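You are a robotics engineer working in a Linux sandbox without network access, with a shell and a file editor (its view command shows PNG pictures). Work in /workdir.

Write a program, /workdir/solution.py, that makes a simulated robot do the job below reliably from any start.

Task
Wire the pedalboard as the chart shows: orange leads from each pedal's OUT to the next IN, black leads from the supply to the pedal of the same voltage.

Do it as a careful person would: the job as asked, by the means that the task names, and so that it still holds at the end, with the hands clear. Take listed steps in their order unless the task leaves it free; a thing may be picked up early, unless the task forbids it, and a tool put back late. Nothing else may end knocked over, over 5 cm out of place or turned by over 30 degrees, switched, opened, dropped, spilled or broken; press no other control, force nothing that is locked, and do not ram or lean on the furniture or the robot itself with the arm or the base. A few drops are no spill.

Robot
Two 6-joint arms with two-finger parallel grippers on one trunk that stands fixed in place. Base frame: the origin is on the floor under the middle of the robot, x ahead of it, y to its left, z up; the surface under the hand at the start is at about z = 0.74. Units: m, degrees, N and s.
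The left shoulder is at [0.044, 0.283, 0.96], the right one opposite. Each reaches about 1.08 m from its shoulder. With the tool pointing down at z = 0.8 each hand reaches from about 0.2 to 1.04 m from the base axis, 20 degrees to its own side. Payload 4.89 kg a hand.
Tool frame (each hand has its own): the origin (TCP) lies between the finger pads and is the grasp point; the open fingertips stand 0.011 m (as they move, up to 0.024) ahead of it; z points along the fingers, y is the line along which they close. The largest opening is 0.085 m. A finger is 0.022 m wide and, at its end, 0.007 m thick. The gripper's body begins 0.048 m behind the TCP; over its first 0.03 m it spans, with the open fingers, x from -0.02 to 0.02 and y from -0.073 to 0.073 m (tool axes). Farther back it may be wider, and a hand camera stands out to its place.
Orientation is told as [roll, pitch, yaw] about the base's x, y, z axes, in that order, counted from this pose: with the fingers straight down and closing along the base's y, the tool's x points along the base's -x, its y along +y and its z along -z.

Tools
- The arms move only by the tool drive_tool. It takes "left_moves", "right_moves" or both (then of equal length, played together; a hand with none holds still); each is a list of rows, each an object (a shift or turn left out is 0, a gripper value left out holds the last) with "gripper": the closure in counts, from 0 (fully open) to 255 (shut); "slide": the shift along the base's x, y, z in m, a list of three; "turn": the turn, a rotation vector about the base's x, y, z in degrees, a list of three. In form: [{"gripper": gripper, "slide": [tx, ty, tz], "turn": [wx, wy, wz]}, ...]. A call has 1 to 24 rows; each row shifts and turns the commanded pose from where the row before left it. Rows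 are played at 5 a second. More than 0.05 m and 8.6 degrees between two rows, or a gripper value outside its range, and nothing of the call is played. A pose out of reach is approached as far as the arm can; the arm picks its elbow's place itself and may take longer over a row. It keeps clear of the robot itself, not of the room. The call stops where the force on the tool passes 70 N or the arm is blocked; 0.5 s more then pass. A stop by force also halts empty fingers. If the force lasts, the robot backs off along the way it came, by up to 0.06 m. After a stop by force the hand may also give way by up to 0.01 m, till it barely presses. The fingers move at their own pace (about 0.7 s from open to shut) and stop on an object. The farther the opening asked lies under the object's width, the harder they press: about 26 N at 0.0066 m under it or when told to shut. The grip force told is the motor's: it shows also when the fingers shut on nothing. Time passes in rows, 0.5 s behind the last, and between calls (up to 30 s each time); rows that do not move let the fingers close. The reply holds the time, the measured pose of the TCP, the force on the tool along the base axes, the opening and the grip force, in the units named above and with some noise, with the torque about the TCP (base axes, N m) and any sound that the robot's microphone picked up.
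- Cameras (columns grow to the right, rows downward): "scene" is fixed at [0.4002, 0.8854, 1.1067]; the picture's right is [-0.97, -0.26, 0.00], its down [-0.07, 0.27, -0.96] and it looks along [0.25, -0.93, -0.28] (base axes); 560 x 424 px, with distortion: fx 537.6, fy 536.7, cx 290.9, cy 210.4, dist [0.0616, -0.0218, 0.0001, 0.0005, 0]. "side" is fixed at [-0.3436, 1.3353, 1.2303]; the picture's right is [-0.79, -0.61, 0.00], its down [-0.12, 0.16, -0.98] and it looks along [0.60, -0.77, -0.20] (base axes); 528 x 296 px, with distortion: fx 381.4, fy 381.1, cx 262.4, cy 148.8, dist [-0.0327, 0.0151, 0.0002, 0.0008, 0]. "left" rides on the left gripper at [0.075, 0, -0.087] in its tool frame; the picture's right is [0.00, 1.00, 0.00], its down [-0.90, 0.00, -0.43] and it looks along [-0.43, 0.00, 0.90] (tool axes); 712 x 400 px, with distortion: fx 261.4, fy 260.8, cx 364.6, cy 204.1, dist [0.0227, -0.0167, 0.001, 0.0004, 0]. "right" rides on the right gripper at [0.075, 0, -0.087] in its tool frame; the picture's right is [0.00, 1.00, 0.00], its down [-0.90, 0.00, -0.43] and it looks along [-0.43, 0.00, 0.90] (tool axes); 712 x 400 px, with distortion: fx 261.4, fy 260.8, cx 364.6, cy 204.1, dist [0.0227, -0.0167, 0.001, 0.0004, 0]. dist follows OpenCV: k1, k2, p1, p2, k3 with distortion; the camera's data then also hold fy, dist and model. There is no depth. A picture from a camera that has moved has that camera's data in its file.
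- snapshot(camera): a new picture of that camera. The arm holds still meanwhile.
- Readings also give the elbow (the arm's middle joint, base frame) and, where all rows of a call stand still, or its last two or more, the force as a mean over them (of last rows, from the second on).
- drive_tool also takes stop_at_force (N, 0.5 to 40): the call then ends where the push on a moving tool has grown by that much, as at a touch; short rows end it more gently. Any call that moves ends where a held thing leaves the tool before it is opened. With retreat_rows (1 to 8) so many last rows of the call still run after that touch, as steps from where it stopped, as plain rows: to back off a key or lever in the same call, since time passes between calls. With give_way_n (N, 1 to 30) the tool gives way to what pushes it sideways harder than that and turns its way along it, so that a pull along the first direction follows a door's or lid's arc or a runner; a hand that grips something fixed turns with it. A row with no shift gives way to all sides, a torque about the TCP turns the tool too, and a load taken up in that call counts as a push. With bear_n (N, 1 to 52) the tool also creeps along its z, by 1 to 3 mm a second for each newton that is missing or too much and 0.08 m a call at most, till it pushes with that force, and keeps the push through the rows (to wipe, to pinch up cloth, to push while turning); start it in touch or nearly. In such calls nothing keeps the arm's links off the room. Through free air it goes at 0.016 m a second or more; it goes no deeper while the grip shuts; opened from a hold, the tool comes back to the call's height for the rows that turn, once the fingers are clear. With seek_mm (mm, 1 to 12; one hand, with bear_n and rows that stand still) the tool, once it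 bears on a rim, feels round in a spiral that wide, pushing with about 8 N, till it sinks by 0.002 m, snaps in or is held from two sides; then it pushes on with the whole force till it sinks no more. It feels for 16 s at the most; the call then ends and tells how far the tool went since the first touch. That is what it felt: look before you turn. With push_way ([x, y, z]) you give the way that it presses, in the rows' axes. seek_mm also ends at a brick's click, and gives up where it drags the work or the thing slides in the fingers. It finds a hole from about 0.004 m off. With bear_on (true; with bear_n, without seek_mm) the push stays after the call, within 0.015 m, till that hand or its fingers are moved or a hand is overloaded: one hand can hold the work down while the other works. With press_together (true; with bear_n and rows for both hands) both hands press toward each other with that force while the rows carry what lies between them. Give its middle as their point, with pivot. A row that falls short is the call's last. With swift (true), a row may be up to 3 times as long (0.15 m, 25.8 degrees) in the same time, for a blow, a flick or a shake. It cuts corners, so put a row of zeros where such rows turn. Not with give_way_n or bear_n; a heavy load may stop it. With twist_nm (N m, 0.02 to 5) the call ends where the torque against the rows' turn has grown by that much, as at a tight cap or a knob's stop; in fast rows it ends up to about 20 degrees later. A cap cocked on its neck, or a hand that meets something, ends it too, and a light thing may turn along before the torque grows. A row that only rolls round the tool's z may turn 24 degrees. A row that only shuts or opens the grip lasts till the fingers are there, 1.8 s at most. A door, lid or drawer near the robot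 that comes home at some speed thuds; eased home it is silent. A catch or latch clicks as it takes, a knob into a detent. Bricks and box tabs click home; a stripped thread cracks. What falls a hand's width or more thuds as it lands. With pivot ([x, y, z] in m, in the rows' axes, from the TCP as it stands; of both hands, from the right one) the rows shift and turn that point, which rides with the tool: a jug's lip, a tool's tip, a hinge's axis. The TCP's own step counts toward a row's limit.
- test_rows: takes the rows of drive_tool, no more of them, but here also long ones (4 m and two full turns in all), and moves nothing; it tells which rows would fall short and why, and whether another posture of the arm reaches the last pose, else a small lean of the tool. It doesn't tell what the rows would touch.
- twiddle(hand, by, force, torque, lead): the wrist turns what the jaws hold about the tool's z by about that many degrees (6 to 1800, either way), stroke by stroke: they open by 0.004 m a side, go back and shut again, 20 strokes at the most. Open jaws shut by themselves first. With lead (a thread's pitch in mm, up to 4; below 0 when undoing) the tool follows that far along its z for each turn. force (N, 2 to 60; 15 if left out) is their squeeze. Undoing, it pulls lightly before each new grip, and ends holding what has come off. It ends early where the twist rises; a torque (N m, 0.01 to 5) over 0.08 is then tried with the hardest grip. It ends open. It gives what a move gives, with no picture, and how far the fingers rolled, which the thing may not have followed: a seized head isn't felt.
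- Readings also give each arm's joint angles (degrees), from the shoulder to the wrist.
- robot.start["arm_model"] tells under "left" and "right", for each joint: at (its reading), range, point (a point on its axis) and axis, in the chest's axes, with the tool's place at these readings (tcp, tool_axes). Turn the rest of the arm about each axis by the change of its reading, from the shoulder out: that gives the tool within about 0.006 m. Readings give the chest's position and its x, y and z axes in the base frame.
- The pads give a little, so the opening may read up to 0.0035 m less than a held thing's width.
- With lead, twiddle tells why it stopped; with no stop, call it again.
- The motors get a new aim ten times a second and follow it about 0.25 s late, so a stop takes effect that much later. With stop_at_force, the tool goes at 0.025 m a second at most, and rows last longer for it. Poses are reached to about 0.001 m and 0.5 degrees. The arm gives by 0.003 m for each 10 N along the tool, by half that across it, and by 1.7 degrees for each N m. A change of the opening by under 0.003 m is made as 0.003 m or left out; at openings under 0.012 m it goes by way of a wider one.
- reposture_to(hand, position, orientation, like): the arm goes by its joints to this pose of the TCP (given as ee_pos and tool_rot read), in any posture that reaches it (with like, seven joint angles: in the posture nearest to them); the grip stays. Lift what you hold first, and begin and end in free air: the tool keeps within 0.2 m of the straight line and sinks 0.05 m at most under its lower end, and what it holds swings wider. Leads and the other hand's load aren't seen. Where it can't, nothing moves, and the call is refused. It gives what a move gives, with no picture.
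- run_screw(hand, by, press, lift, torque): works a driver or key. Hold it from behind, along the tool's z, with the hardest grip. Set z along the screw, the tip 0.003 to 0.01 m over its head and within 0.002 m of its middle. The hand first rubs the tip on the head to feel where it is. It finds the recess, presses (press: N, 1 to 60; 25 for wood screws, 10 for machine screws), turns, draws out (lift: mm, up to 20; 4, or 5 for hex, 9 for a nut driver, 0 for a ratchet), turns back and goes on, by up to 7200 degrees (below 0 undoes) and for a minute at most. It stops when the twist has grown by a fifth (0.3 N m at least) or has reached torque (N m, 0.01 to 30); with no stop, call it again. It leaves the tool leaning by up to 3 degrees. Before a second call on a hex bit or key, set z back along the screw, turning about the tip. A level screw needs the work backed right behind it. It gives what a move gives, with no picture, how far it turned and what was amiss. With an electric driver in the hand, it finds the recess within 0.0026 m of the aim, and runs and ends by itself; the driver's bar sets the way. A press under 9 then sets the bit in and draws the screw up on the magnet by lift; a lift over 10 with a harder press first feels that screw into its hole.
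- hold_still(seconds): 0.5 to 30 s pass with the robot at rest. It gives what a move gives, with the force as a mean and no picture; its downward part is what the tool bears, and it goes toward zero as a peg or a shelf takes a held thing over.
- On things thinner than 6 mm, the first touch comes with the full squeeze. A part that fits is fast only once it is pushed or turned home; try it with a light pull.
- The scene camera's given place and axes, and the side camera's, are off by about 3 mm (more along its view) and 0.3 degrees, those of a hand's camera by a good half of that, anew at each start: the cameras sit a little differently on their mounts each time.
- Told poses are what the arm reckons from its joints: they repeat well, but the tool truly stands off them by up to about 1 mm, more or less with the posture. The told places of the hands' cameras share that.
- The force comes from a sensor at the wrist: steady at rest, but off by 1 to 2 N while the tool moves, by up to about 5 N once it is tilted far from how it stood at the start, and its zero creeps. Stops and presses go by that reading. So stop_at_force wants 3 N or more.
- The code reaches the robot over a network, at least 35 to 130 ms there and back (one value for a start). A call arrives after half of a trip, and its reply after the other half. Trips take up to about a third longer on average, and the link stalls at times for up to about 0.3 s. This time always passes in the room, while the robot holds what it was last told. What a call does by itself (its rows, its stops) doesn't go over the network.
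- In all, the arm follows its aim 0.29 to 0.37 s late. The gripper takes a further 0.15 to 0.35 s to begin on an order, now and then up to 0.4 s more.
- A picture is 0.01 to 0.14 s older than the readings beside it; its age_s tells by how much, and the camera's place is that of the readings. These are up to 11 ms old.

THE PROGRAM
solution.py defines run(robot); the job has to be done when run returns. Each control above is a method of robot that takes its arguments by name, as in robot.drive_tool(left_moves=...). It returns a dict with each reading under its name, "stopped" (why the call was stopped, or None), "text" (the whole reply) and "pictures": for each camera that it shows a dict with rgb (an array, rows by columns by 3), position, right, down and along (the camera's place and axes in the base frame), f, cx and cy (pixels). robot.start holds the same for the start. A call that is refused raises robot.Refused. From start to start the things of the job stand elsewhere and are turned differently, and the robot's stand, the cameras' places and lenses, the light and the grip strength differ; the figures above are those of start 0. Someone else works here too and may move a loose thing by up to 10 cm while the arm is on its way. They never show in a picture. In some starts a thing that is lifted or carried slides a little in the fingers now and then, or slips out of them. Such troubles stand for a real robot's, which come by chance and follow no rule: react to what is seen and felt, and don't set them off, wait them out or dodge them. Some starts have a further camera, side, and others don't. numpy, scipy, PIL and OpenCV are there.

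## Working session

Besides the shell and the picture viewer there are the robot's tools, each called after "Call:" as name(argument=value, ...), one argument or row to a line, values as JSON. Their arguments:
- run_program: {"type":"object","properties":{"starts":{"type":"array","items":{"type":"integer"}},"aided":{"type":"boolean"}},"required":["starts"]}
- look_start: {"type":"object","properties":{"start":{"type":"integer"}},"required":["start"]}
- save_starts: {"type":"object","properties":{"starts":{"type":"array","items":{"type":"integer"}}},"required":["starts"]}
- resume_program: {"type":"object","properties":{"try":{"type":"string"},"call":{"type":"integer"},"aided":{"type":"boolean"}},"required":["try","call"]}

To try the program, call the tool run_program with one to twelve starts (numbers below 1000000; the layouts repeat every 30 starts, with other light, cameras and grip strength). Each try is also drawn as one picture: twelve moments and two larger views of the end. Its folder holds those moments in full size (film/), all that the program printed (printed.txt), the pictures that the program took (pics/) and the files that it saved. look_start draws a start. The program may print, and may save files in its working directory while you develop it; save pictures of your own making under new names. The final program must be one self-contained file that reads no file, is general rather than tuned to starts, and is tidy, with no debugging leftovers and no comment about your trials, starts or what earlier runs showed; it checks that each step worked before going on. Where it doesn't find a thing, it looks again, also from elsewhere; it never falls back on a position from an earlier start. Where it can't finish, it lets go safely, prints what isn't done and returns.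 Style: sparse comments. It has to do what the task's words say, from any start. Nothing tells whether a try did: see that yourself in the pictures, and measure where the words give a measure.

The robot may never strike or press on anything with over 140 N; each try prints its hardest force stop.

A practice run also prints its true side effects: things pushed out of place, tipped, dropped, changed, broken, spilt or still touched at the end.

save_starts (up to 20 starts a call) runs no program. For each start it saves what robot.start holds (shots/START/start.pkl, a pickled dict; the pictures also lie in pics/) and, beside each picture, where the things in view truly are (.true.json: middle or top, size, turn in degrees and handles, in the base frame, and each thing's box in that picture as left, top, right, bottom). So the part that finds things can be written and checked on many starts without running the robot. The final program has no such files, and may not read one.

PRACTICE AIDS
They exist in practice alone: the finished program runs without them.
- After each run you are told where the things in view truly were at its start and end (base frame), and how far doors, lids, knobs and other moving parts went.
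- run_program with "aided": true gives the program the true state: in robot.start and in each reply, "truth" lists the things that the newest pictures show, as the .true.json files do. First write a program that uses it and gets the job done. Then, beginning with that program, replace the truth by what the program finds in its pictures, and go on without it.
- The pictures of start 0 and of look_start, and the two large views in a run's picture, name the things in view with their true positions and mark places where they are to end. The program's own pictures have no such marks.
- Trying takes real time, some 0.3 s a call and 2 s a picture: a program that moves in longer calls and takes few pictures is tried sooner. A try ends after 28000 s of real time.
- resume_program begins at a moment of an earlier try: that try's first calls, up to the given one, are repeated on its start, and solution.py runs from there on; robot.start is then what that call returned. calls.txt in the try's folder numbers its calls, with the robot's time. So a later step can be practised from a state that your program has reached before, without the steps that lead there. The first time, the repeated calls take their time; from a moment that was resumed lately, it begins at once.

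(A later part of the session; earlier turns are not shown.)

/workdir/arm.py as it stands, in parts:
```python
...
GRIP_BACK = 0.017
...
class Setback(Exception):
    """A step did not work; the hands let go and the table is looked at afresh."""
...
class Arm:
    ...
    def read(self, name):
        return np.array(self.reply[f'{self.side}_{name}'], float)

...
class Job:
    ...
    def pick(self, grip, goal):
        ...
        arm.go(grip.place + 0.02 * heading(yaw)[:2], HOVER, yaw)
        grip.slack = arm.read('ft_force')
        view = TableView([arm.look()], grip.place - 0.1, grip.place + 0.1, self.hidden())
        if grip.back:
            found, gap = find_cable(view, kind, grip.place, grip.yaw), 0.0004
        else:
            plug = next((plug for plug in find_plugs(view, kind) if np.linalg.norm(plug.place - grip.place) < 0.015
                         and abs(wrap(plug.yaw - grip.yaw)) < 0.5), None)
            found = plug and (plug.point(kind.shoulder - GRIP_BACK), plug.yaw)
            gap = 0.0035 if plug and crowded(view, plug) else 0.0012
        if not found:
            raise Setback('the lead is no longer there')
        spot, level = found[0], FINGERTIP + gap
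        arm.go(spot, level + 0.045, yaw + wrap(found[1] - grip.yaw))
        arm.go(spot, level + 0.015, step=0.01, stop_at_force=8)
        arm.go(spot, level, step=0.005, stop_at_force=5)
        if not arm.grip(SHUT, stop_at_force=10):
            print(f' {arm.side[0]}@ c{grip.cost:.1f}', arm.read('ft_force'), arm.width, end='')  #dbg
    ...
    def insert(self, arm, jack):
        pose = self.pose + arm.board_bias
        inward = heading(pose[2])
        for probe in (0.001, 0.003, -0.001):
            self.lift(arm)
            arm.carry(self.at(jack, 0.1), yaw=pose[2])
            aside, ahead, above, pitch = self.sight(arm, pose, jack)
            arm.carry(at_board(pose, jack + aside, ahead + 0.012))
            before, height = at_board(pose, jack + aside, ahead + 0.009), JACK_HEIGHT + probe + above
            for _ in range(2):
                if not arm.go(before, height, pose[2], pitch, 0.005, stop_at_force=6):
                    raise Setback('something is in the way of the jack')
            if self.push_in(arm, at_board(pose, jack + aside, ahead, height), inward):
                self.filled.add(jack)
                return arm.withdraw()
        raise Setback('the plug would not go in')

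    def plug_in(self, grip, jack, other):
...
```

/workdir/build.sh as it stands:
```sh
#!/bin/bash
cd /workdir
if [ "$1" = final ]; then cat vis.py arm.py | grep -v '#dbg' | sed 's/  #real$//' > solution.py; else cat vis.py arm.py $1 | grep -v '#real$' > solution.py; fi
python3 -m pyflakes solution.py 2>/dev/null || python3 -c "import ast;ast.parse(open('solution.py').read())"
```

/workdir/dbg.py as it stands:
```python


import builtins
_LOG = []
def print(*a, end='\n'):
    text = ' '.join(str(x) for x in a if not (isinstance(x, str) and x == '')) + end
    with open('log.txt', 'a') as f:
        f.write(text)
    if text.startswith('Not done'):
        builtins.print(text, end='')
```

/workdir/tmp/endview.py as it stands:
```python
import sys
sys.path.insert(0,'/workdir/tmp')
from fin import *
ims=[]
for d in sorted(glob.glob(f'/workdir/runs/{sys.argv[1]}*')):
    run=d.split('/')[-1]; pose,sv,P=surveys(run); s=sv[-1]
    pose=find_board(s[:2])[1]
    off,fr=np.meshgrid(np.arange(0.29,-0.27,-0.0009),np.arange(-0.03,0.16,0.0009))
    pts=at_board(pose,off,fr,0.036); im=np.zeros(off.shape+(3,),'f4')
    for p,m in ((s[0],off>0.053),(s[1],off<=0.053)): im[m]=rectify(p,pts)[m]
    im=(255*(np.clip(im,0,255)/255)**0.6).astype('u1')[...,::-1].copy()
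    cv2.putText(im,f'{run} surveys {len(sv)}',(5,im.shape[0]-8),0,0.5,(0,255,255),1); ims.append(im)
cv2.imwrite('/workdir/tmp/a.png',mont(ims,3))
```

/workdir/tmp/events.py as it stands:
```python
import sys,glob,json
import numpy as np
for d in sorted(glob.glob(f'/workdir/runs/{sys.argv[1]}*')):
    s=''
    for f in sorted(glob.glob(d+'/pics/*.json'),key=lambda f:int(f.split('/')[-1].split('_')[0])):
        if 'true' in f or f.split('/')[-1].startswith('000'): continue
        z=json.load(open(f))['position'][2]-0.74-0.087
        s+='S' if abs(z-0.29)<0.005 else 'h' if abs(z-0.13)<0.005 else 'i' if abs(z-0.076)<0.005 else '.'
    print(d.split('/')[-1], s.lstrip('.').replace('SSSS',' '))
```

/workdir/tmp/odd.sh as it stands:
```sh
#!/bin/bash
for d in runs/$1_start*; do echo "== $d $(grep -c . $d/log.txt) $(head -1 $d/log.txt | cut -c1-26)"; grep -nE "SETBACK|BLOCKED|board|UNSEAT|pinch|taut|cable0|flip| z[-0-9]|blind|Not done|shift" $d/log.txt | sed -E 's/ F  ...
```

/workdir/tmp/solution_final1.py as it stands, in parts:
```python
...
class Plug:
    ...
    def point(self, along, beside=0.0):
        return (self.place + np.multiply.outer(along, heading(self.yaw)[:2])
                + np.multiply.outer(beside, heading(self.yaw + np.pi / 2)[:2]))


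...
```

View /workdir/tmp/a.png

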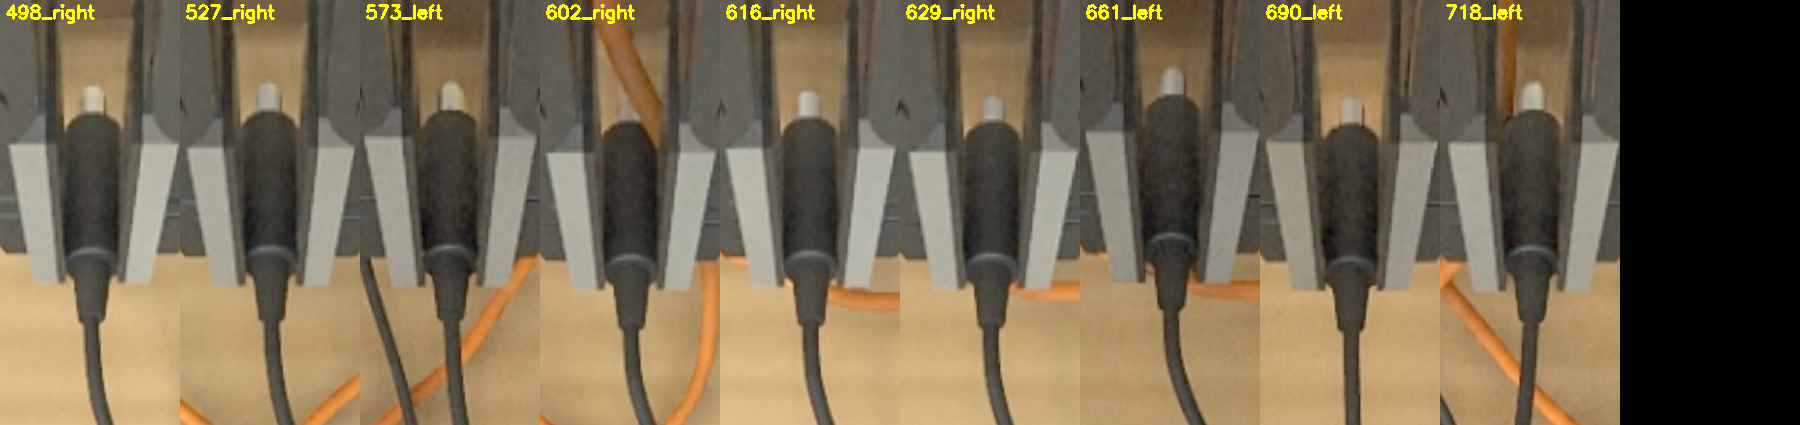

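```bash
cd /workdir; python3 - <<'EOF'
def edit(fn,pairs):
    s=open(fn).read()
    for old,new in pairs:
        assert s.count(old)==1,old
        s=s.replace(old,new)
    open(fn,'w').write(s)
edit('arm.py',[
('''            found = plug and (plug.point(kind.shoulder - GRIP_BACK), plug.yaw)
''','''            # A plug that would not go in is taken farther back, which keeps the fingers off the pedal's face.
            behind = GRIP_BACK + 0.003 * (self.moves['blocked'] % 2)
            found = plug and (plug.point(kind.shoulder - behind), plug.yaw)
'''),
('''        raise Setback('the plug would not go in')
''','''        self.moves['blocked'] += 1
        raise Setback('the plug would not go in')
'''),
])
EOF
./build.sh dbg.py; python3 tmp/mock.py 017_start64 1.0 | cut -c1-250; rm -f log.txt
```

```text
Not done: FUZZ OUT to CHORUS IN; CHORUS OUT to ECHO IN; ECHO OUT to AMP IN; SUPPLY to ECHO; SUPPLY to CHORUS; SUPPLY to FUZZ. Last setback: the lead is no longer there.
456
```

Call:
run_program(
  starts=[604,637,669,711,745,779,790,816,842,885,918,931],
)

```text
start 604: the program ran to its end; ended at 1066 s after 514 calls; force stops 0; side effects: none; picture: runs/037_start604/film.png
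truly, at the start (base frame, m): patch lead middle [0.746, 0.256, 0.743]; patch plug middle [0.675, 0.351, 0.747], turned 34.0 degrees; patch plug middle [0.713, 0.37, 0.747], turned -155.0 degrees; patch lead middle [0.648, -0.039, 0.743]; patch plug middle [0.597, 0.068, 0.747], turned 23.0 degrees; patch plug middle [0.638, 0.08, 0.747], turned 159.0 degrees; patch lead middle [0.635, -0.354, 0.743]; patch plug middle [0.597, -0.241, 0.747], turned 16.0 degrees; patch plug middle [0.639, -0.235, 0.747], turned 155.0 degrees; power lead middle [0.56, 0.284, 0.743]; power plug middle [0.537, 0.39, 0.746], turned 27.0 degrees; power plug middle [0.579, 0.391, 0.746], turned 7.0 degrees; power lead middle [0.47, -0.029, 0.743]; power plug middle [0.488, 0.078, 0.746], turned 6.0 degrees; power plug middle [0.527, 0.064, 0.746], turned -15.0 degrees; power lead middle [0.474, -0.245, 0.743]
truly, at the end (base frame, m): patch lead middle [0.608, 0.162, 0.761]; patch plug middle [0.715, 0.157, 0.776], turned 85.0 degrees; patch plug middle [0.712, 0.113, 0.776], turned -92.0 degrees; patch lead middle [0.591, -0.015, 0.759]; patch plug middle [0.707, 0.052, 0.776], turned -92.0 degrees; patch plug middle [0.695, -0.098, 0.776], turned 70.0 degrees; patch lead middle [0.573, -0.184, 0.76]; patch plug middle [0.69, -0.16, 0.776], turned -93.0 degrees; patch plug middle [0.685, -0.228, 0.776], turned 84.0 degrees; power lead middle [0.629, 0.088, 0.774]; power plug middle [0.696, 0.008, 0.776], turned -101.0 degrees; power plug middle [0.711, 0.189, 0.776], turned 91.0 degrees; power lead middle [0.596, 0.016, 0.761]; power plug middle [0.702, 0.083, 0.776], turned -92.0 degrees; power plug middle [0.691, -0.053, 0.776], turned 84.0 degrees; power lead middle [0.594,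 -0.069, 0.76]

start 637: the program ran to its end; ended at 1385 s after 658 calls; force stops 0; side effects: none; picture: runs/037_start637/film.png
truly, at the start (base frame, m): patch lead middle [0.679, 0.249, 0.743]; patch plug middle [0.648, 0.364, 0.747], turned 6.0 degrees; patch plug middle [0.69, 0.368, 0.747], turned 170.0 degrees; patch lead middle [0.553, -0.001, 0.744]; patch plug middle [0.545, 0.118, 0.747], turned 179.0 degrees; patch plug middle [0.586, 0.114, 0.747], turned 173.0 degrees; patch lead middle [0.55, -0.265, 0.743]; patch plug middle [0.548, -0.147, 0.747], turned -1.0 degrees; patch plug middle [0.589, -0.153, 0.747], turned 137.0 degrees; power lead middle [0.489, 0.171, 0.743]; power plug middle [0.421, 0.256, 0.746], turned 48.0 degrees; power plug middle [0.458, 0.275, 0.746], turned 84.0 degrees; power lead middle [0.507, 0.042, 0.743]; power plug middle [0.423, 0.111, 0.746], turned 42.0 degrees; power plug middle [0.456, 0.138, 0.746], turned -155.0 degrees; power lead middle [0.445, -0.196, 0.743]
truly, at the end (base frame, m): patch lead middle [0.511, 0.166, 0.757]; patch plug middle [0.617, 0.175, 0.776], turned 91.0 degrees; patch plug middle [0.619, 0.131, 0.776], turned 88.0 degrees; patch lead middle [0.511, -0.008, 0.763]; patch plug middle [0.623, -0.081, 0.776], turned -90.0 degrees; patch plug middle [0.62, 0.069, 0.776], turned 94.0 degrees; patch lead middle [0.509, -0.179, 0.76]; patch plug middle [0.623, -0.143, 0.776], turned 86.0 degrees; patch plug middle [0.625, -0.212, 0.776], turned 90.0 degrees; power lead middle [0.539, 0.093, 0.773]; power plug middle [0.614, 0.025, 0.776], turned -89.0 degrees; power plug middle [0.61, 0.206, 0.776], turned 87.0 degrees; power lead middle [0.513, 0.023,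 0.76]; power plug middle [0.612, 0.1, 0.776], turned -89.0 degrees; power plug middle [0.615, -0.037, 0.776], turned -87.0 degrees; power lead middle [0.511, -0.062, 0.759]

start 669: the program ran to its end; ended at 1093 s after 562 calls; force stops 0; side effects: none; picture: runs/037_start669/film.png
truly, at the start (base frame, m): patch lead middle [0.666, 0.144, 0.743]; patch plug middle [0.707, 0.256, 0.747], turned -27.0 degrees; patch plug middle [0.743, 0.234, 0.747], turned -28.0 degrees; patch lead middle [0.624, -0.13, 0.743]; patch plug middle [0.604, -0.013, 0.747], turned 11.0 degrees; patch plug middle [0.646, -0.013, 0.747], turned 141.0 degrees; patch lead middle [0.638, -0.365, 0.743]; patch plug middle [0.593, -0.255, 0.747], turned 21.0 degrees; patch plug middle [0.634, -0.246, 0.747], turned 155.0 degrees; power lead middle [0.515, 0.093, 0.742]; power plug middle [0.462, 0.166, 0.746], turned 25.0 degrees; power plug middle [0.504, 0.171, 0.746], turned 12.0 degrees; power lead middle [0.571, -0.058, 0.742]; power plug middle [0.526, 0.034, 0.746], turned 169.0 degrees; power plug middle [0.563, 0.053, 0.746], turned 40.0 degrees; power lead middle [0.417, -0.244, 0.743]
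truly, at the end (base frame, m): patch lead middle [0.582, 0.022, 0.757]; patch plug middle [0.689, 0.066, 0.776], turned -90.0 degrees; patch plug middle [0.69, 0.022, 0.776], turned 90.0 degrees; patch lead middle [0.581, -0.117, 0.758]; patch plug middle [0.69, -0.04, 0.776], turned -88.0 degrees; patch plug middle [0.691, -0.19, 0.776], turned 88.0 degrees; patch lead middle [0.576, -0.288, 0.76]; patch plug middle [0.691, -0.252, 0.776], turned -88.0 degrees; patch plug middle [0.692, -0.321, 0.776], turned -85.0 degrees; power lead middle [0.596, -0.008, 0.762]; power plug middle [0.682, 0.096, 0.776], turned 110.0 degrees; power plug middle [0.683, -0.084, 0.776], turned -98.0 degrees; power lead middle [0.582, -0.074, 0.759]; power plug middle [0.683, -0.01, 0.776], turned -82.0 degrees; power plug middle [0.683, -0.146, 0.776], turned -89.0 degrees; power lead middle [0.589, -0.171, 0.76]

start 711: the program ran to its end; ended at 1101 s after 533 calls; force stops 0; side effects: none; picture: runs/037_start711/film.png
truly, at the start (base frame, m): patch lead middle [0.724, 0.201, 0.743]; patch plug middle [0.701, 0.318, 0.747], turned 9.0 degrees; patch plug middle [0.744, 0.319, 0.747], turned 147.0 degrees; patch lead middle [0.755, -0.121, 0.743]; patch plug middle [0.708, -0.011, 0.747], turned -177.0 degrees; patch plug middle [0.749, -0.002, 0.747], turned -170.0 degrees; patch lead middle [0.699, -0.404, 0.743]; patch plug middle [0.705, -0.286, 0.747], turned -5.0 degrees; patch plug middle [0.746, -0.295, 0.747], turned 133.0 degrees; power lead middle [0.591, 0.125, 0.743]; power plug middle [0.576, 0.232, 0.746], turned 24.0 degrees; power plug middle [0.618, 0.23, 0.746], turned 3.0 degrees; power lead middle [0.631, -0.098, 0.743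]; power plug middle [0.615, 0.009, 0.746], turned 24.0 degrees; power plug middle [0.657, 0.007, 0.746], turned 3.0 degrees; power lead middle [0.59, -0.324, 0.743]
truly, at the end (base frame, m): patch lead middle [0.666, 0.089, 0.759]; patch plug middle [0.781, 0.112, 0.776], turned -88.0 degrees; patch plug middle [0.781, 0.068, 0.776], turned -83.0 degrees; patch lead middle [0.677, -0.086, 0.766]; patch plug middle [0.782, 0.006, 0.776], turned -90.0 degrees; patch plug middle [0.783, -0.144, 0.776], turned 89.0 degrees; patch lead middle [0.668, -0.239, 0.76]; patch plug middle [0.783, -0.206, 0.776], turned 75.0 degrees; patch plug middle [0.784, -0.275, 0.776], turned 89.0 degrees; power lead middle [0.699, 0.034, 0.774]; power plug middle [0.775, -0.038, 0.776], turned -95.0 degrees; power plug middle [0.774, 0.143, 0.776], turned 93.0 degrees; power lead middle [0.674, -0.035, 0.76]; power plug middle [0.774, 0.037, 0.776], turned -90.0 degrees; power plug middle [0.775, -0.1, 0.776], turned 88.0 degrees; power lead middle [0.672, -0.124, 0.759]

start 745: the program ran to its end; ended at 1083 s after 535 calls; force stops 0; side effects: none; picture: runs/037_start745/film.png
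truly, at the start (base frame, m): patch lead middle [0.649, 0.212, 0.743]; patch plug middle [0.647, 0.328, 0.747], turned 2.0 degrees; patch plug middle [0.689, 0.326, 0.747], turned 5.0 degrees; patch lead middle [0.632, -0.072, 0.743]; patch plug middle [0.601, 0.043, 0.747], turned 13.0 degrees; patch plug middle [0.643, 0.047, 0.747], turned 148.0 degrees; patch lead middle [0.607, -0.334, 0.743]; patch plug middle [0.592, -0.216, 0.747], turned 5.0 degrees; patch plug middle [0.634, -0.218, 0.747], turned 144.0 degrees; power lead middle [0.55, 0.119, 0.743]; power plug middle [0.498, 0.214, 0.746], turned 38.0 degrees; power plug middle [0.538, 0.227, 0.746], turned 24.0 degrees; power lead middle [0.533, -0.083, 0.742]; power plug middle [0.493, 0.013, 0.746], turned 20.0 degrees; power plug middle [0.534, 0.011, 0.746], turned 2.0 degrees; power lead middle [0.477, -0.251, 0.743]
truly, at the end (base frame, m): patch lead middle [0.563, 0.153, 0.759]; patch plug middle [0.676, 0.161, 0.776], turned -87.0 degrees; patch plug middle [0.676, 0.117, 0.776], turned -85.0 degrees; patch lead middle [0.565, -0.018, 0.759]; patch plug middle [0.675, 0.055, 0.776], turned -48.0 degrees; patch plug middle [0.674, -0.095, 0.776], turned 88.0 degrees; patch lead middle [0.558, -0.192, 0.761]; patch plug middle [0.674, -0.157, 0.776], turned -90.0 degrees; patch plug middle [0.673, -0.226, 0.776], turned -90.0 degrees; power lead middle [0.571, 0.101, 0.764]; power plug middle [0.669, 0.192, 0.776], turned -89.0 degrees; power plug middle [0.668, 0.012, 0.776], turned 96.0 degrees; power lead middle [0.573, 0.002, 0.762]; power plug middle [0.668, 0.087, 0.776], turned 96.0 degrees; power plug middle [0.667, -0.05, 0.776], turned 87.0 degrees; power lead middle [0.564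, -0.078, 0.759]

start 779: the program ran to its end; ended at 1311 s after 640 calls; force stops 0; side effects: none; picture: runs/037_start779/film.png
truly, at the start (base frame, m): patch lead middle [0.665, 0.211, 0.743]; patch plug middle [0.601, 0.311, 0.747], turned 44.0 degrees; patch plug middle [0.64, 0.327, 0.747], turned 174.0 degrees; patch lead middle [0.579, -0.11, 0.743]; patch plug middle [0.554, 0.006, 0.747], turned 10.0 degrees; patch plug middle [0.596, 0.007, 0.747], turned 144.0 degrees; patch lead middle [0.571, -0.349, 0.743]; patch plug middle [0.539, -0.234, 0.747], turned 13.0 degrees; patch plug middle [0.581, -0.23, 0.747], turned 147.0 degrees; power lead middle [0.475, 0.168, 0.743]; power plug middle [0.429, 0.266, 0.746], turned 40.0 degrees; power plug middle [0.469, 0.276, 0.746], turned 20.0 degrees; power lead middle [0.468, -0.215, 0.743]; power plug middle [0.43, -0.113, 0.746], turned 19.0 degrees; power plug middle [0.471, -0.106, 0.746], turned 147.0 degrees; power lead middle [0.452, -0.333, 0.743]
truly, at the end (base frame, m): patch lead middle [0.539, 0.116, 0.762]; patch plug middle [0.646, 0.114, 0.776], turned 88.0 degrees; patch plug middle [0.644, 0.071, 0.776], turned -91.0 degrees; patch lead middle [0.529, -0.062, 0.759]; patch plug middle [0.642, 0.008, 0.776], turned -90.0 degrees; patch plug middle [0.636, -0.141, 0.776], turned 80.0 degrees; patch lead middle [0.517, -0.235, 0.759]; patch plug middle [0.633, -0.203, 0.776], turned -91.0 degrees; patch plug middle [0.631, -0.272, 0.776], turned 82.0 degrees; power lead middle [0.562, 0.04, 0.774]; power plug middle [0.633, -0.035, 0.776], turned -98.0 degrees; power plug middle [0.64, 0.146, 0.776], turned 89.0 degrees; power lead middle [0.532, -0.029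, 0.76]; power plug middle [0.636, 0.04, 0.776], turned -94.0 degrees; power plug middle [0.631, -0.097, 0.776], turned -76.0 degrees; power lead middle [0.559, -0.101, 0.783]

start 790: the program ran to its end; ended at 1432 s after 682 calls; force stops 0; side effects: none; picture: runs/037_start790/film.png
truly, at the start (base frame, m): patch lead middle [0.62, 0.267, 0.743]; patch plug middle [0.582, 0.38, 0.747], turned 170.0 degrees; patch plug middle [0.624, 0.386, 0.747], turned 12.0 degrees; patch lead middle [0.588, 0.007, 0.743]; patch plug middle [0.545, 0.118, 0.747], turned 19.0 degrees; patch plug middle [0.587, 0.126, 0.747], turned 154.0 degrees; patch lead middle [0.545, -0.304, 0.743]; patch plug middle [0.542, -0.185, 0.747], turned -1.0 degrees; patch plug middle [0.584, -0.192, 0.747], turned 138.0 degrees; power lead middle [0.415, 0.248, 0.743]; power plug middle [0.443, 0.353, 0.746], turned 0.0 degrees; power plug middle [0.48, 0.335, 0.746], turned -20.0 degrees; power lead middle [0.486, -0.014, 0.743]; power plug middle [0.412, 0.065, 0.746], turned 58.0 degrees; power plug middle [0.447, 0.087, 0.746], turned 38.0 degrees; power lead middle [0.448, -0.301, 0.743]
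truly, at the end (base frame, m): patch lead middle [0.532, 0.135, 0.767]; patch plug middle [0.639, 0.183, 0.776], turned -93.0 degrees; patch plug middle [0.636, 0.139, 0.776], turned 85.0 degrees; patch lead middle [0.532, 0.007, 0.758]; patch plug middle [0.627, -0.073, 0.776], turned 86.0 degrees; patch plug middle [0.634, 0.077, 0.776], turned 86.0 degrees; patch lead middle [0.508, -0.165, 0.76]; patch plug middle [0.624, -0.135, 0.776], turned -92.0 degrees; patch plug middle [0.621, -0.204, 0.776], turned -90.0 degrees; power lead middle [0.534, 0.119, 0.76]; power plug middle [0.625, 0.033, 0.776], turned -93.0 degrees; power plug middle [0.634, 0.214, 0.776], turned -86.0 degrees; power lead middle [0.524, 0.043, 0.759]; power plug middle [0.629, 0.108, 0.776], turned -90.0 degrees; power plug middle [0.622, -0.029, 0.776], turned 87.0 degrees; power lead middle [0.518, -0.048, 0.758]

start 816: the program ran to its end; ended at 1117 s after 534 calls; force stops 0; side effects: none; picture: runs/037_start816/film.png
truly, at the start (base frame, m): patch lead middle [0.745, 0.209, 0.743]; patch plug middle [0.714, 0.324, 0.747], turned 171.0 degrees; patch plug middle [0.756, 0.327, 0.747], turned 173.0 degrees; patch lead middle [0.671, -0.16, 0.743]; patch plug middle [0.653, -0.048, 0.747], turned 14.0 degrees; patch plug middle [0.695, -0.048, 0.747], turned 83.0 degrees; patch lead middle [0.671, -0.35, 0.745]; patch plug middle [0.655, -0.232, 0.747], turned -122.0 degrees; patch plug middle [0.697, -0.234, 0.747], turned 38.0 degrees; power lead middle [0.595, 0.198, 0.743]; power plug middle [0.545, 0.295, 0.746], turned 43.0 degrees; power plug middle [0.585, 0.306, 0.746], turned 22.0 degrees; power lead middle [0.608, -0.064, 0.743];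 power plug middle [0.567, 0.037, 0.746], turned 38.0 degrees; power plug middle [0.608, 0.045, 0.746], turned 28.0 degrees; power lead middle [0.643, -0.341, 0.742]
truly, at the end (base frame, m): patch lead middle [0.639, 0.105, 0.755]; patch plug middle [0.749, 0.137, 0.776], turned -93.0 degrees; patch plug middle [0.747, 0.093, 0.776], turned 87.0 degrees; patch lead middle [0.63, -0.037, 0.758]; patch plug middle [0.742, 0.032, 0.776], turned -84.0 degrees; patch plug middle [0.735, -0.118, 0.776], turned -92.0 degrees; patch lead middle [0.614, -0.209, 0.76]; patch plug middle [0.731, -0.18, 0.776], turned -93.0 degrees; patch plug middle [0.727, -0.249, 0.776], turned -90.0 degrees; power lead middle [0.646, 0.076, 0.768]; power plug middle [0.733, -0.012, 0.776], turned -101.0 degrees; power plug middle [0.744, 0.169, 0.776], turned 86.0 degrees; power lead middle [0.633, -0.001, 0.759]; power plug middle [0.738, 0.063, 0.776], turned -94.0 degrees; power plug middle [0.73, -0.074, 0.776], turned -94.0 degrees; power lead middle [0.645, -0.083, 0.757]

start 842: the program ran to its end; ended at 1034 s after 526 calls; force stops 0; side effects: none; picture: runs/037_start842/film.png
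truly, at the start (base frame, m): patch lead middle [0.572, 0.066, 0.743]; patch plug middle [0.541, 0.156, 0.747], turned 27.0 degrees; patch plug middle [0.582, 0.166, 0.747], turned 178.0 degrees; patch lead middle [0.541, -0.105, 0.745]; patch plug middle [0.547, 0.016, 0.747], turned 139.0 degrees; patch plug middle [0.588, 0.002, 0.747], turned 123.0 degrees; patch lead middle [0.581, -0.364, 0.743]; patch plug middle [0.552, -0.249, 0.747], turned 13.0 degrees; patch plug middle [0.594, -0.246, 0.747], turned 146.0 degrees; power lead middle [0.463, 0.191, 0.743]; power plug middle [0.489, 0.297, 0.746], turned 2.0 degrees; power plug middle [0.527, 0.279, 0.746], turned -19.0 degrees; power lead middle [0.513, -0.136, 0.742]; power plug middle [0.438, -0.057, 0.746], turned -154.0 degrees; power plug middle [0.473, -0.035, 0.746], turned -174.0 degrees; power lead middle [0.465, -0.331, 0.743]
truly, at the end (base frame, m): patch lead middle [0.549, 0.112, 0.759]; patch plug middle [0.643, 0.117, 0.776], turned 83.0 degrees; patch plug middle [0.641, 0.073, 0.776], turned -79.0 degrees; patch lead middle [0.526, -0.059, 0.759]; patch plug middle [0.639, 0.011, 0.776], turned 77.0 degrees; patch plug middle [0.632, -0.139, 0.776], turned 86.0 degrees; patch lead middle [0.514, -0.23, 0.759]; patch plug middle [0.63, -0.201, 0.776], turned -87.0 degrees; patch plug middle [0.628, -0.27, 0.776], turned 85.0 degrees; power lead middle [0.557, 0.049, 0.773]; power plug middle [0.63, -0.033, 0.776], turned -97.0 degrees; power plug middle [0.637, 0.148, 0.776], turned -126.0 degrees; power lead middle [0.529, -0.027, 0.761]; power plug middle [0.633, 0.042, 0.776], turned -90.0 degrees; power plug middle [0.627, -0.095, 0.776], turned 85.0 degrees; power lead middle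 [0.523, -0.115, 0.759]

start 885: the program ran to its end; ended at 1084 s after 534 calls; force stops 0; side effects: none; picture: runs/037_start885/film.png
truly, at the start (base frame, m): patch lead middle [0.639, 0.25, 0.743]; patch plug middle [0.665, 0.365, 0.747], turned -17.0 degrees; patch plug middle [0.704, 0.351, 0.747], turned -6.0 degrees; patch lead middle [0.636, -0.056, 0.743]; patch plug middle [0.609, 0.06, 0.747], turned 11.0 degrees; patch plug middle [0.651, 0.062, 0.747], turned 147.0 degrees; patch lead middle [0.639, -0.347, 0.745]; patch plug middle [0.605, -0.233, 0.747], turned -172.0 degrees; patch plug middle [0.646, -0.228, 0.747], turned -173.0 degrees; power lead middle [0.423, 0.189, 0.743]; power plug middle [0.409, 0.297, 0.746], turned 23.0 degrees; power plug middle [0.451, 0.294, 0.746], turned 2.0 degrees; power lead middle [0.454, -0.072, 0.743]; power plug middle [0.474, 0.035, 0.746], turned 5.0 degrees; power plug middle [0.513, 0.02, 0.746], turned -16.0 degrees; power lead middle [0.573, -0.322, 0.743]
truly, at the end (base frame, m): patch lead middle [0.563, 0.163, 0.759]; patch plug middle [0.677, 0.186, 0.776], turned -81.0 degrees; patch plug middle [0.679, 0.142, 0.776], turned -87.0 degrees; patch lead middle [0.573, 0.002, 0.759]; patch plug middle [0.681, 0.08, 0.776], turned 85.0 degrees; patch plug middle [0.686, -0.07, 0.776], turned 91.0 degrees; patch lead middle [0.574, -0.169, 0.76]; patch plug middle [0.688, -0.132, 0.776], turned 87.0 degrees; patch plug middle [0.691, -0.201, 0.776], turned 90.0 degrees; power lead middle [0.589, 0.123, 0.766]; power plug middle [0.675, 0.036, 0.776], turned 96.0 degrees; power plug middle [0.669, 0.217, 0.776], turned -88.0 degrees; power lead middle [0.574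, 0.037, 0.76]; power plug middle [0.672, 0.111, 0.776], turned -87.0 degrees; power plug middle [0.677, -0.026, 0.776], turned -85.0 degrees; power lead middle [0.594, -0.044, 0.757]

start 918: the program ran to its end; ended at 1351 s after 636 calls; force stops 0; side effects: none; picture: runs/037_start918/film.png
truly, at the start (base frame, m): patch lead middle [0.683, 0.092, 0.752]; patch plug middle [0.66, 0.154, 0.747], turned 176.0 degrees; patch plug middle [0.702, 0.156, 0.747], turned 4.0 degrees; patch lead middle [0.658, -0.155, 0.743]; patch plug middle [0.643, -0.037, 0.747], turned 75.0 degrees; patch plug middle [0.685, -0.039, 0.747], turned 134.0 degrees; patch lead middle [0.662, -0.388, 0.743]; patch plug middle [0.652, -0.269, 0.747], turned 3.0 degrees; patch plug middle [0.694, -0.273, 0.747], turned 138.0 degrees; power lead middle [0.508, 0.103, 0.743]; power plug middle [0.517, 0.212, 0.746], turned 10.0 degrees; power plug middle [0.558, 0.2, 0.746], turned -11.0 degrees; power lead middle [0.621, -0.049, 0.742]; power plug middle [0.633, 0.044, 0.746], turned 156.0 degrees; power plug middle [0.674, 0.048, 0.746], turned 135.0 degrees; power lead middle [0.444, -0.243, 0.743]
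truly, at the end (base frame, m): patch lead middle [0.675, 0.106, 0.782]; patch plug middle [0.734, 0.131, 0.776], turned -87.0 degrees; patch plug middle [0.734, 0.087, 0.776], turned 90.0 degrees; patch lead middle [0.627, -0.047, 0.76]; patch plug middle [0.734, 0.025, 0.776], turned -88.0 degrees; patch plug middle [0.735, -0.125, 0.776], turned 83.0 degrees; patch lead middle [0.621, -0.221, 0.76]; patch plug middle [0.736, -0.187, 0.776], turned -69.0 degrees; patch plug middle [0.736, -0.256, 0.776], turned 89.0 degrees; power lead middle [0.631, 0.068, 0.76]; power plug middle [0.726, 0.162, 0.776], turned -91.0 degrees; power plug middle [0.727, -0.019, 0.776], turned -107.0 degrees; power lead middle [0.673, -0.098, 0.762]; power plug middle [0.728, -0.156, 0.776], turned 95.0 degrees; power plug middle [0.728, -0.05, 0.776], turned -90.0 degrees; power lead middle [0.641, -0.022, 0.758]

start 931: the program ran to its end; ended at 1335 s after 644 calls; force stops 0; side effects: none; picture: runs/037_start931/film.png
truly, at the start (base frame, m): patch lead middle [0.685, 0.163, 0.744]; patch plug middle [0.682, 0.226, 0.747], turned 52.0 degrees; patch plug middle [0.715, 0.252, 0.747], turned 43.0 degrees; patch lead middle [0.566, -0.146, 0.743]; patch plug middle [0.554, -0.028, 0.747], turned 3.0 degrees; patch plug middle [0.596, -0.031, 0.747], turned 139.0 degrees; patch lead middle [0.572, -0.389, 0.743]; patch plug middle [0.554, -0.272, 0.747], turned 6.0 degrees; patch plug middle [0.596, -0.273, 0.747], turned 142.0 degrees; power lead middle [0.438, 0.113, 0.743]; power plug middle [0.39, 0.21, 0.746], turned 42.0 degrees; power plug middle [0.431, 0.221, 0.746], turned 21.0 degrees; power lead middle [0.531, -0.249, 0.743]; power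 plug middle [0.453, -0.173, 0.746], turned 51.0 degrees; power plug middle [0.488, -0.149, 0.746], turned 40.0 degrees; power lead middle [0.477, -0.421, 0.743]
truly, at the end (base frame, m): patch lead middle [0.58, 0.07, 0.76]; patch plug middle [0.639, 0.033, 0.776], turned 82.0 degrees; patch plug middle [0.638, -0.011, 0.776], turned 71.0 degrees; patch lead middle [0.524, -0.145, 0.758]; patch plug middle [0.636, -0.073, 0.776], turned -90.0 degrees; patch plug middle [0.632, -0.222, 0.776], turned 80.0 degrees; patch lead middle [0.515, -0.304, 0.76]; patch plug middle [0.63, -0.284, 0.776], turned 87.0 degrees; patch plug middle [0.628, -0.353, 0.776], turned 87.0 degrees; power lead middle [0.579, -0.033, 0.767]; power plug middle [0.633, 0.065, 0.776], turned -97.0 degrees; power plug middle [0.628, -0.116, 0.776], turned -91.0 degrees; power lead middle [0.526, -0.11, 0.759]; power plug middle [0.629, -0.041, 0.776], turned -89.0 degrees; power plug middle [0.626, -0.178, 0.776], turned -59.0 degrees; power lead middle [0.54, -0.209, 0.762]
```

```bash
cd /workdir; tmp/odd.sh 037 330; python3 tmp/events.py 037; python3 tmp/endview.py 037
```

```text
== runs/037_start604 21 [ 0.6928 -0.0265 -0.0343] 
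8:spread l@37,3,118 c0.0 pinch [27. -7.] F1board [ 12.4 4.5 -11.7] 0.97
17:second -0.206 r@-27,20,-97 c0.0 | -0.9,0.2,-0.6 [-0.4, -0.8] in 19:-0 32:11 max 13 F [-7.9 1.5 -1. ] at [-0.3 -0.3]board [ 1. -0.4 1.3] 0.98
== runs/037_start637 28 [ 0.6259 -0.0046  0.0153] 
9:shift l@11,9,80 c0.0
10:spread l@36,-3,96 c0.0 pinch [28. -3.] F1
14:spread crossed l@8,22,-6 c1.3 cable0.12 w3.2
15:spread l@8,21,4 c1.5 cable0.16 w3.5
19:second 0.075 l@12,13,67 c0.3 z3 | -4.1,0.0,0.3 [-0.4, -1.6] in 19:-1 29:10 max 13
26:second 0.106 l@12,33,114 c0.3 | -4.5,-0.2,0.0 SETBACK the plug sits askew in the fingers -> [ 4. 27.]
== runs/037_start669 23 [ 0.6861 -0.1188  0.0279] 
8:spread l@36,-2,60 c0.0 pinch [22. 2.] F1board [ 6.3 3.4 -6.6] 0.99
11:second 0.181 l@28,5,-10 c1.1 cable0.05 w3.2 -> [21. 17.]
13:spread r@9,9,90 c0.3 z5 w11.5 SETBACK the plug slipped out of the fingers
14:spread r@4,9,92 c1.1 cable0.05 w3.2
18:first -0.206 [-14. 10.] r@-24,17,-44 c0.0 | -1.1,0.0,0.0 [0.4, -0.8] in 2:-0 2:3 3:1 4:1 8:0 31:15 max 17 F [-9. -0.5 0.2] at [ 1. -0.1]board [ 1.1 -0.4 0.8] 0.99
== runs/037_start711 22 [ 0.7883 -0.0685  0.0067] 
== runs/037_start745 22 [ 0.6806 -0.02   -0.0092] 
9:spread l@34,3,89 c0.0 pinch [20. 2.] F1
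== runs/037_start779 28 [ 0.6281 -0.0709  0.0092] 
9:spread l@37,2,114 c0.0 pinch [28. -7.] F1board [ 14.5 5.8 -14.9] 0.99
17:first -0.206 [-14. 11.] r@-25,19,-50 c0.0 | -0.5,0.0,0.3 [-1.2, -0.0] in 16:-3 33:12 max 14 F [-8.3 0.6 -0.2] at [-0.1 -0.8]board [ 1.3 -0.6 1.4] 0.99
19:second -0.137 r@-14,11,30 c1.1 cable0.05 w3.1 -> [-14. 17.]
21:park r@-17,37,69 c1.1 cable0.04 w2.8 -> [-1. 34.]
24:first -0.031 [-6. 34.] r@-3,31,114 c0.0 | 2.7,0.0,0.0 [] in 3:-1 10:7 max 11 F [-3.5 0.2 -1.5] at [-1. -0.9] HOOKED [ 0.623 -0.096 0.872]UNSEATED 0.0
26:second 0.000 SETBACK the free plug was not seen
27:second 0.000 SETBACK there is no place to take the lead by
28:second 0.000 r@-0,8,93 c2.5 cable0.21 -> [-11. 26.]
== runs/037_start790 30 [ 0.6334  0.0017 -0.0409] 
9:shift l@11,9,102 c0.0
10:spread l@37,6,100 c0.0 pinch [19. 1.] F1board [ 1.2 1. -2.3] 0.99
20:second 0.075 l@11,12,72 c0.3 z3 | -2.0,1.8,-6.6 [-0.0, -0.8] in 19:-2 31:12 max 18
29:second 0.031 l@35,33,135 c0.0 z27 w0.0 SETBACK the fingers missed the plug
30:second 0.031 l@35,33,135 c0.7 z25 w0.0 SETBACK the fingers missed the plug
31:second 0.031 l@32,30,135 c1.1 cable0.04 w2.3 -> [10. 26.]
== runs/037_start816 22 [ 0.7325 -0.0466 -0.0232] 
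9:spread l@36,2,96 c0.0 pinch [28. 2.] F1board [ 6.4 2.5 -4.9] 0.92
11:first 0.137 [34. 12.] l@30,26,51 c0.0 | 0.4,0.6,-2.0 [-0.0, 0.8] in 16:-5 35:15 max 16 F [-7.5 1. -1.8] at [ 0.7 -1.1]board [ 2.1 0.9 -3.5] 0.99
13:second 0.181 l@34,11,30 c0.0 | -0.4,2.2,-7.4 [-0.4, -0.0] in 19:-1 34:11 max 16 F [-7.2 1.1 -0.3] at [ 0.9 -1. ]board [ 2.3 0.9 -2.2] 0.99
19:first -0.206 [-14. 11.] r@-25,21,-65 c0.0 | 0.7,0.2,0.6 [-0.0, 0.4] in 19:-2 32:10 max 14 F [-2.9 1.1 -3.1] at [-0.8 -1. ]board [ 1.2 -0.6 1.5] 0.99
== runs/037_start842 22 [ 0.6426 -0.0633 -0.0349] 
12:spread r@1,9,56 c1.1 cable0.05 w2.7
== runs/037_start885 22 [0.6883 0.0058 0.0363] [0.
8:spread l@35,1,71 c0.0 pinch [25. 2.] F1
== runs/037_start918 28 [ 0.7381 -0.0503  0.0044] 
14:park r@0,18,173 c0.3 z9 w8.4 -> [ 5. 29.] taut
15:park r@-5,16,45 c1.3 cable0.09 w2.4 -> [-6. 40.]
19:park r@-21,33,65 c1.4 cable0.13 w2.4 -> [-28. 32.]
20:park r@-26,32,78 c1.3 cable0.11 w2.4 -> [-33. 35.]
21:blind first r@-31,32,99 c1.3 cable0.09 w2.4 -> [-15. 26.]
24:blind first r@4,34,91 c0.7 | 3.9,0.4,1.1 [-0.0, 0.4] in 4:-1 10:8 max 11
== runs/037_start931 26 [ 0.6384 -0.1473 -0.0282] 
8:spread crossed l@37,-4,129 c0.0 pinch [28. -1.] F1
10:first 0.137 [33. 11.] l@32,27,-80 c0.3 | -2.1,2.6,-8.9 [-0.0, -0.8] BLOCKED 14:-5 17:4 18:13 18:21 21:23 F [-23. 2. 2.] at [-0.5 -0.8] | -2.4,2.6,-9.7 [0.4, -0.8] BLOCKED 3:1 2:2 3:6 4:5 5:3 9:2 12:4 16:4 18:14 19:20 21:23 F [-23. 3. 0.] at [-0.8 -3.1] | -2.9,3.0,-10.9 [0.4, -0.4] BLOCKED 19:-2 20:11 20:17 21:23 F [-23. 1. 3.
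20:second 0.000 l@-15,35,-178 c0.0 z119 w0.0 SETBACK the fingers missed the plug
21:second 0.000 l@-15,35,-178 c0.7 z117 w0.0 SETBACK the fingers missed the plug
22:second 0.000 l@-15,31,-174 c1.1 cable0.04 w1.7 -> [ 3. 24.]
037_start604  h h h h h h SShi hi h hi hi h hi hi hi hi hi hi hi hi 
037_start637  h h h h h h h h hi hi h h h h h hi hi h hi hi hi hi hi hi hi hi hi 
037_start669  h h h h h h hi h hi h h hi hi h hi hi hi hi hi hi hi hi 
037_start711  h h h h h h h hi hi h hi hi h hi hi hi hi hi hi hi hi 
037_start745  h h h h h h h hi hi h hi hi h hi hi hi hi hi hi hi hi 
037_start779  h h h h h h h SShi hi h hi hi h hi h hi h hi hi hi    h hi hi hi hi 
037_start790  h h h h h h h h h h h hi hi h h hi hi h hi hi hi hi hi hi hi h h h hi 
037_start816  h h h h h h h hi hi h hi hi h hi hi hi hi hi hi hi hi 
037_start842  h h h h h h h hi hi h hi hi h hi hi hi hi hi hi hi hi 
037_start885  h h h h h h hi hi h h hi hi h hi hi hi hi hi hi hi hi 
037_start918  h h h h h h hi hi h hi hi h h h hi hi h h h h h hi hi hi hi hi hi 
037_start931  h h h h h h h hi.i.i. hi hi h hi hi h hi hi hi . . h hi hi hi hi hi 
```

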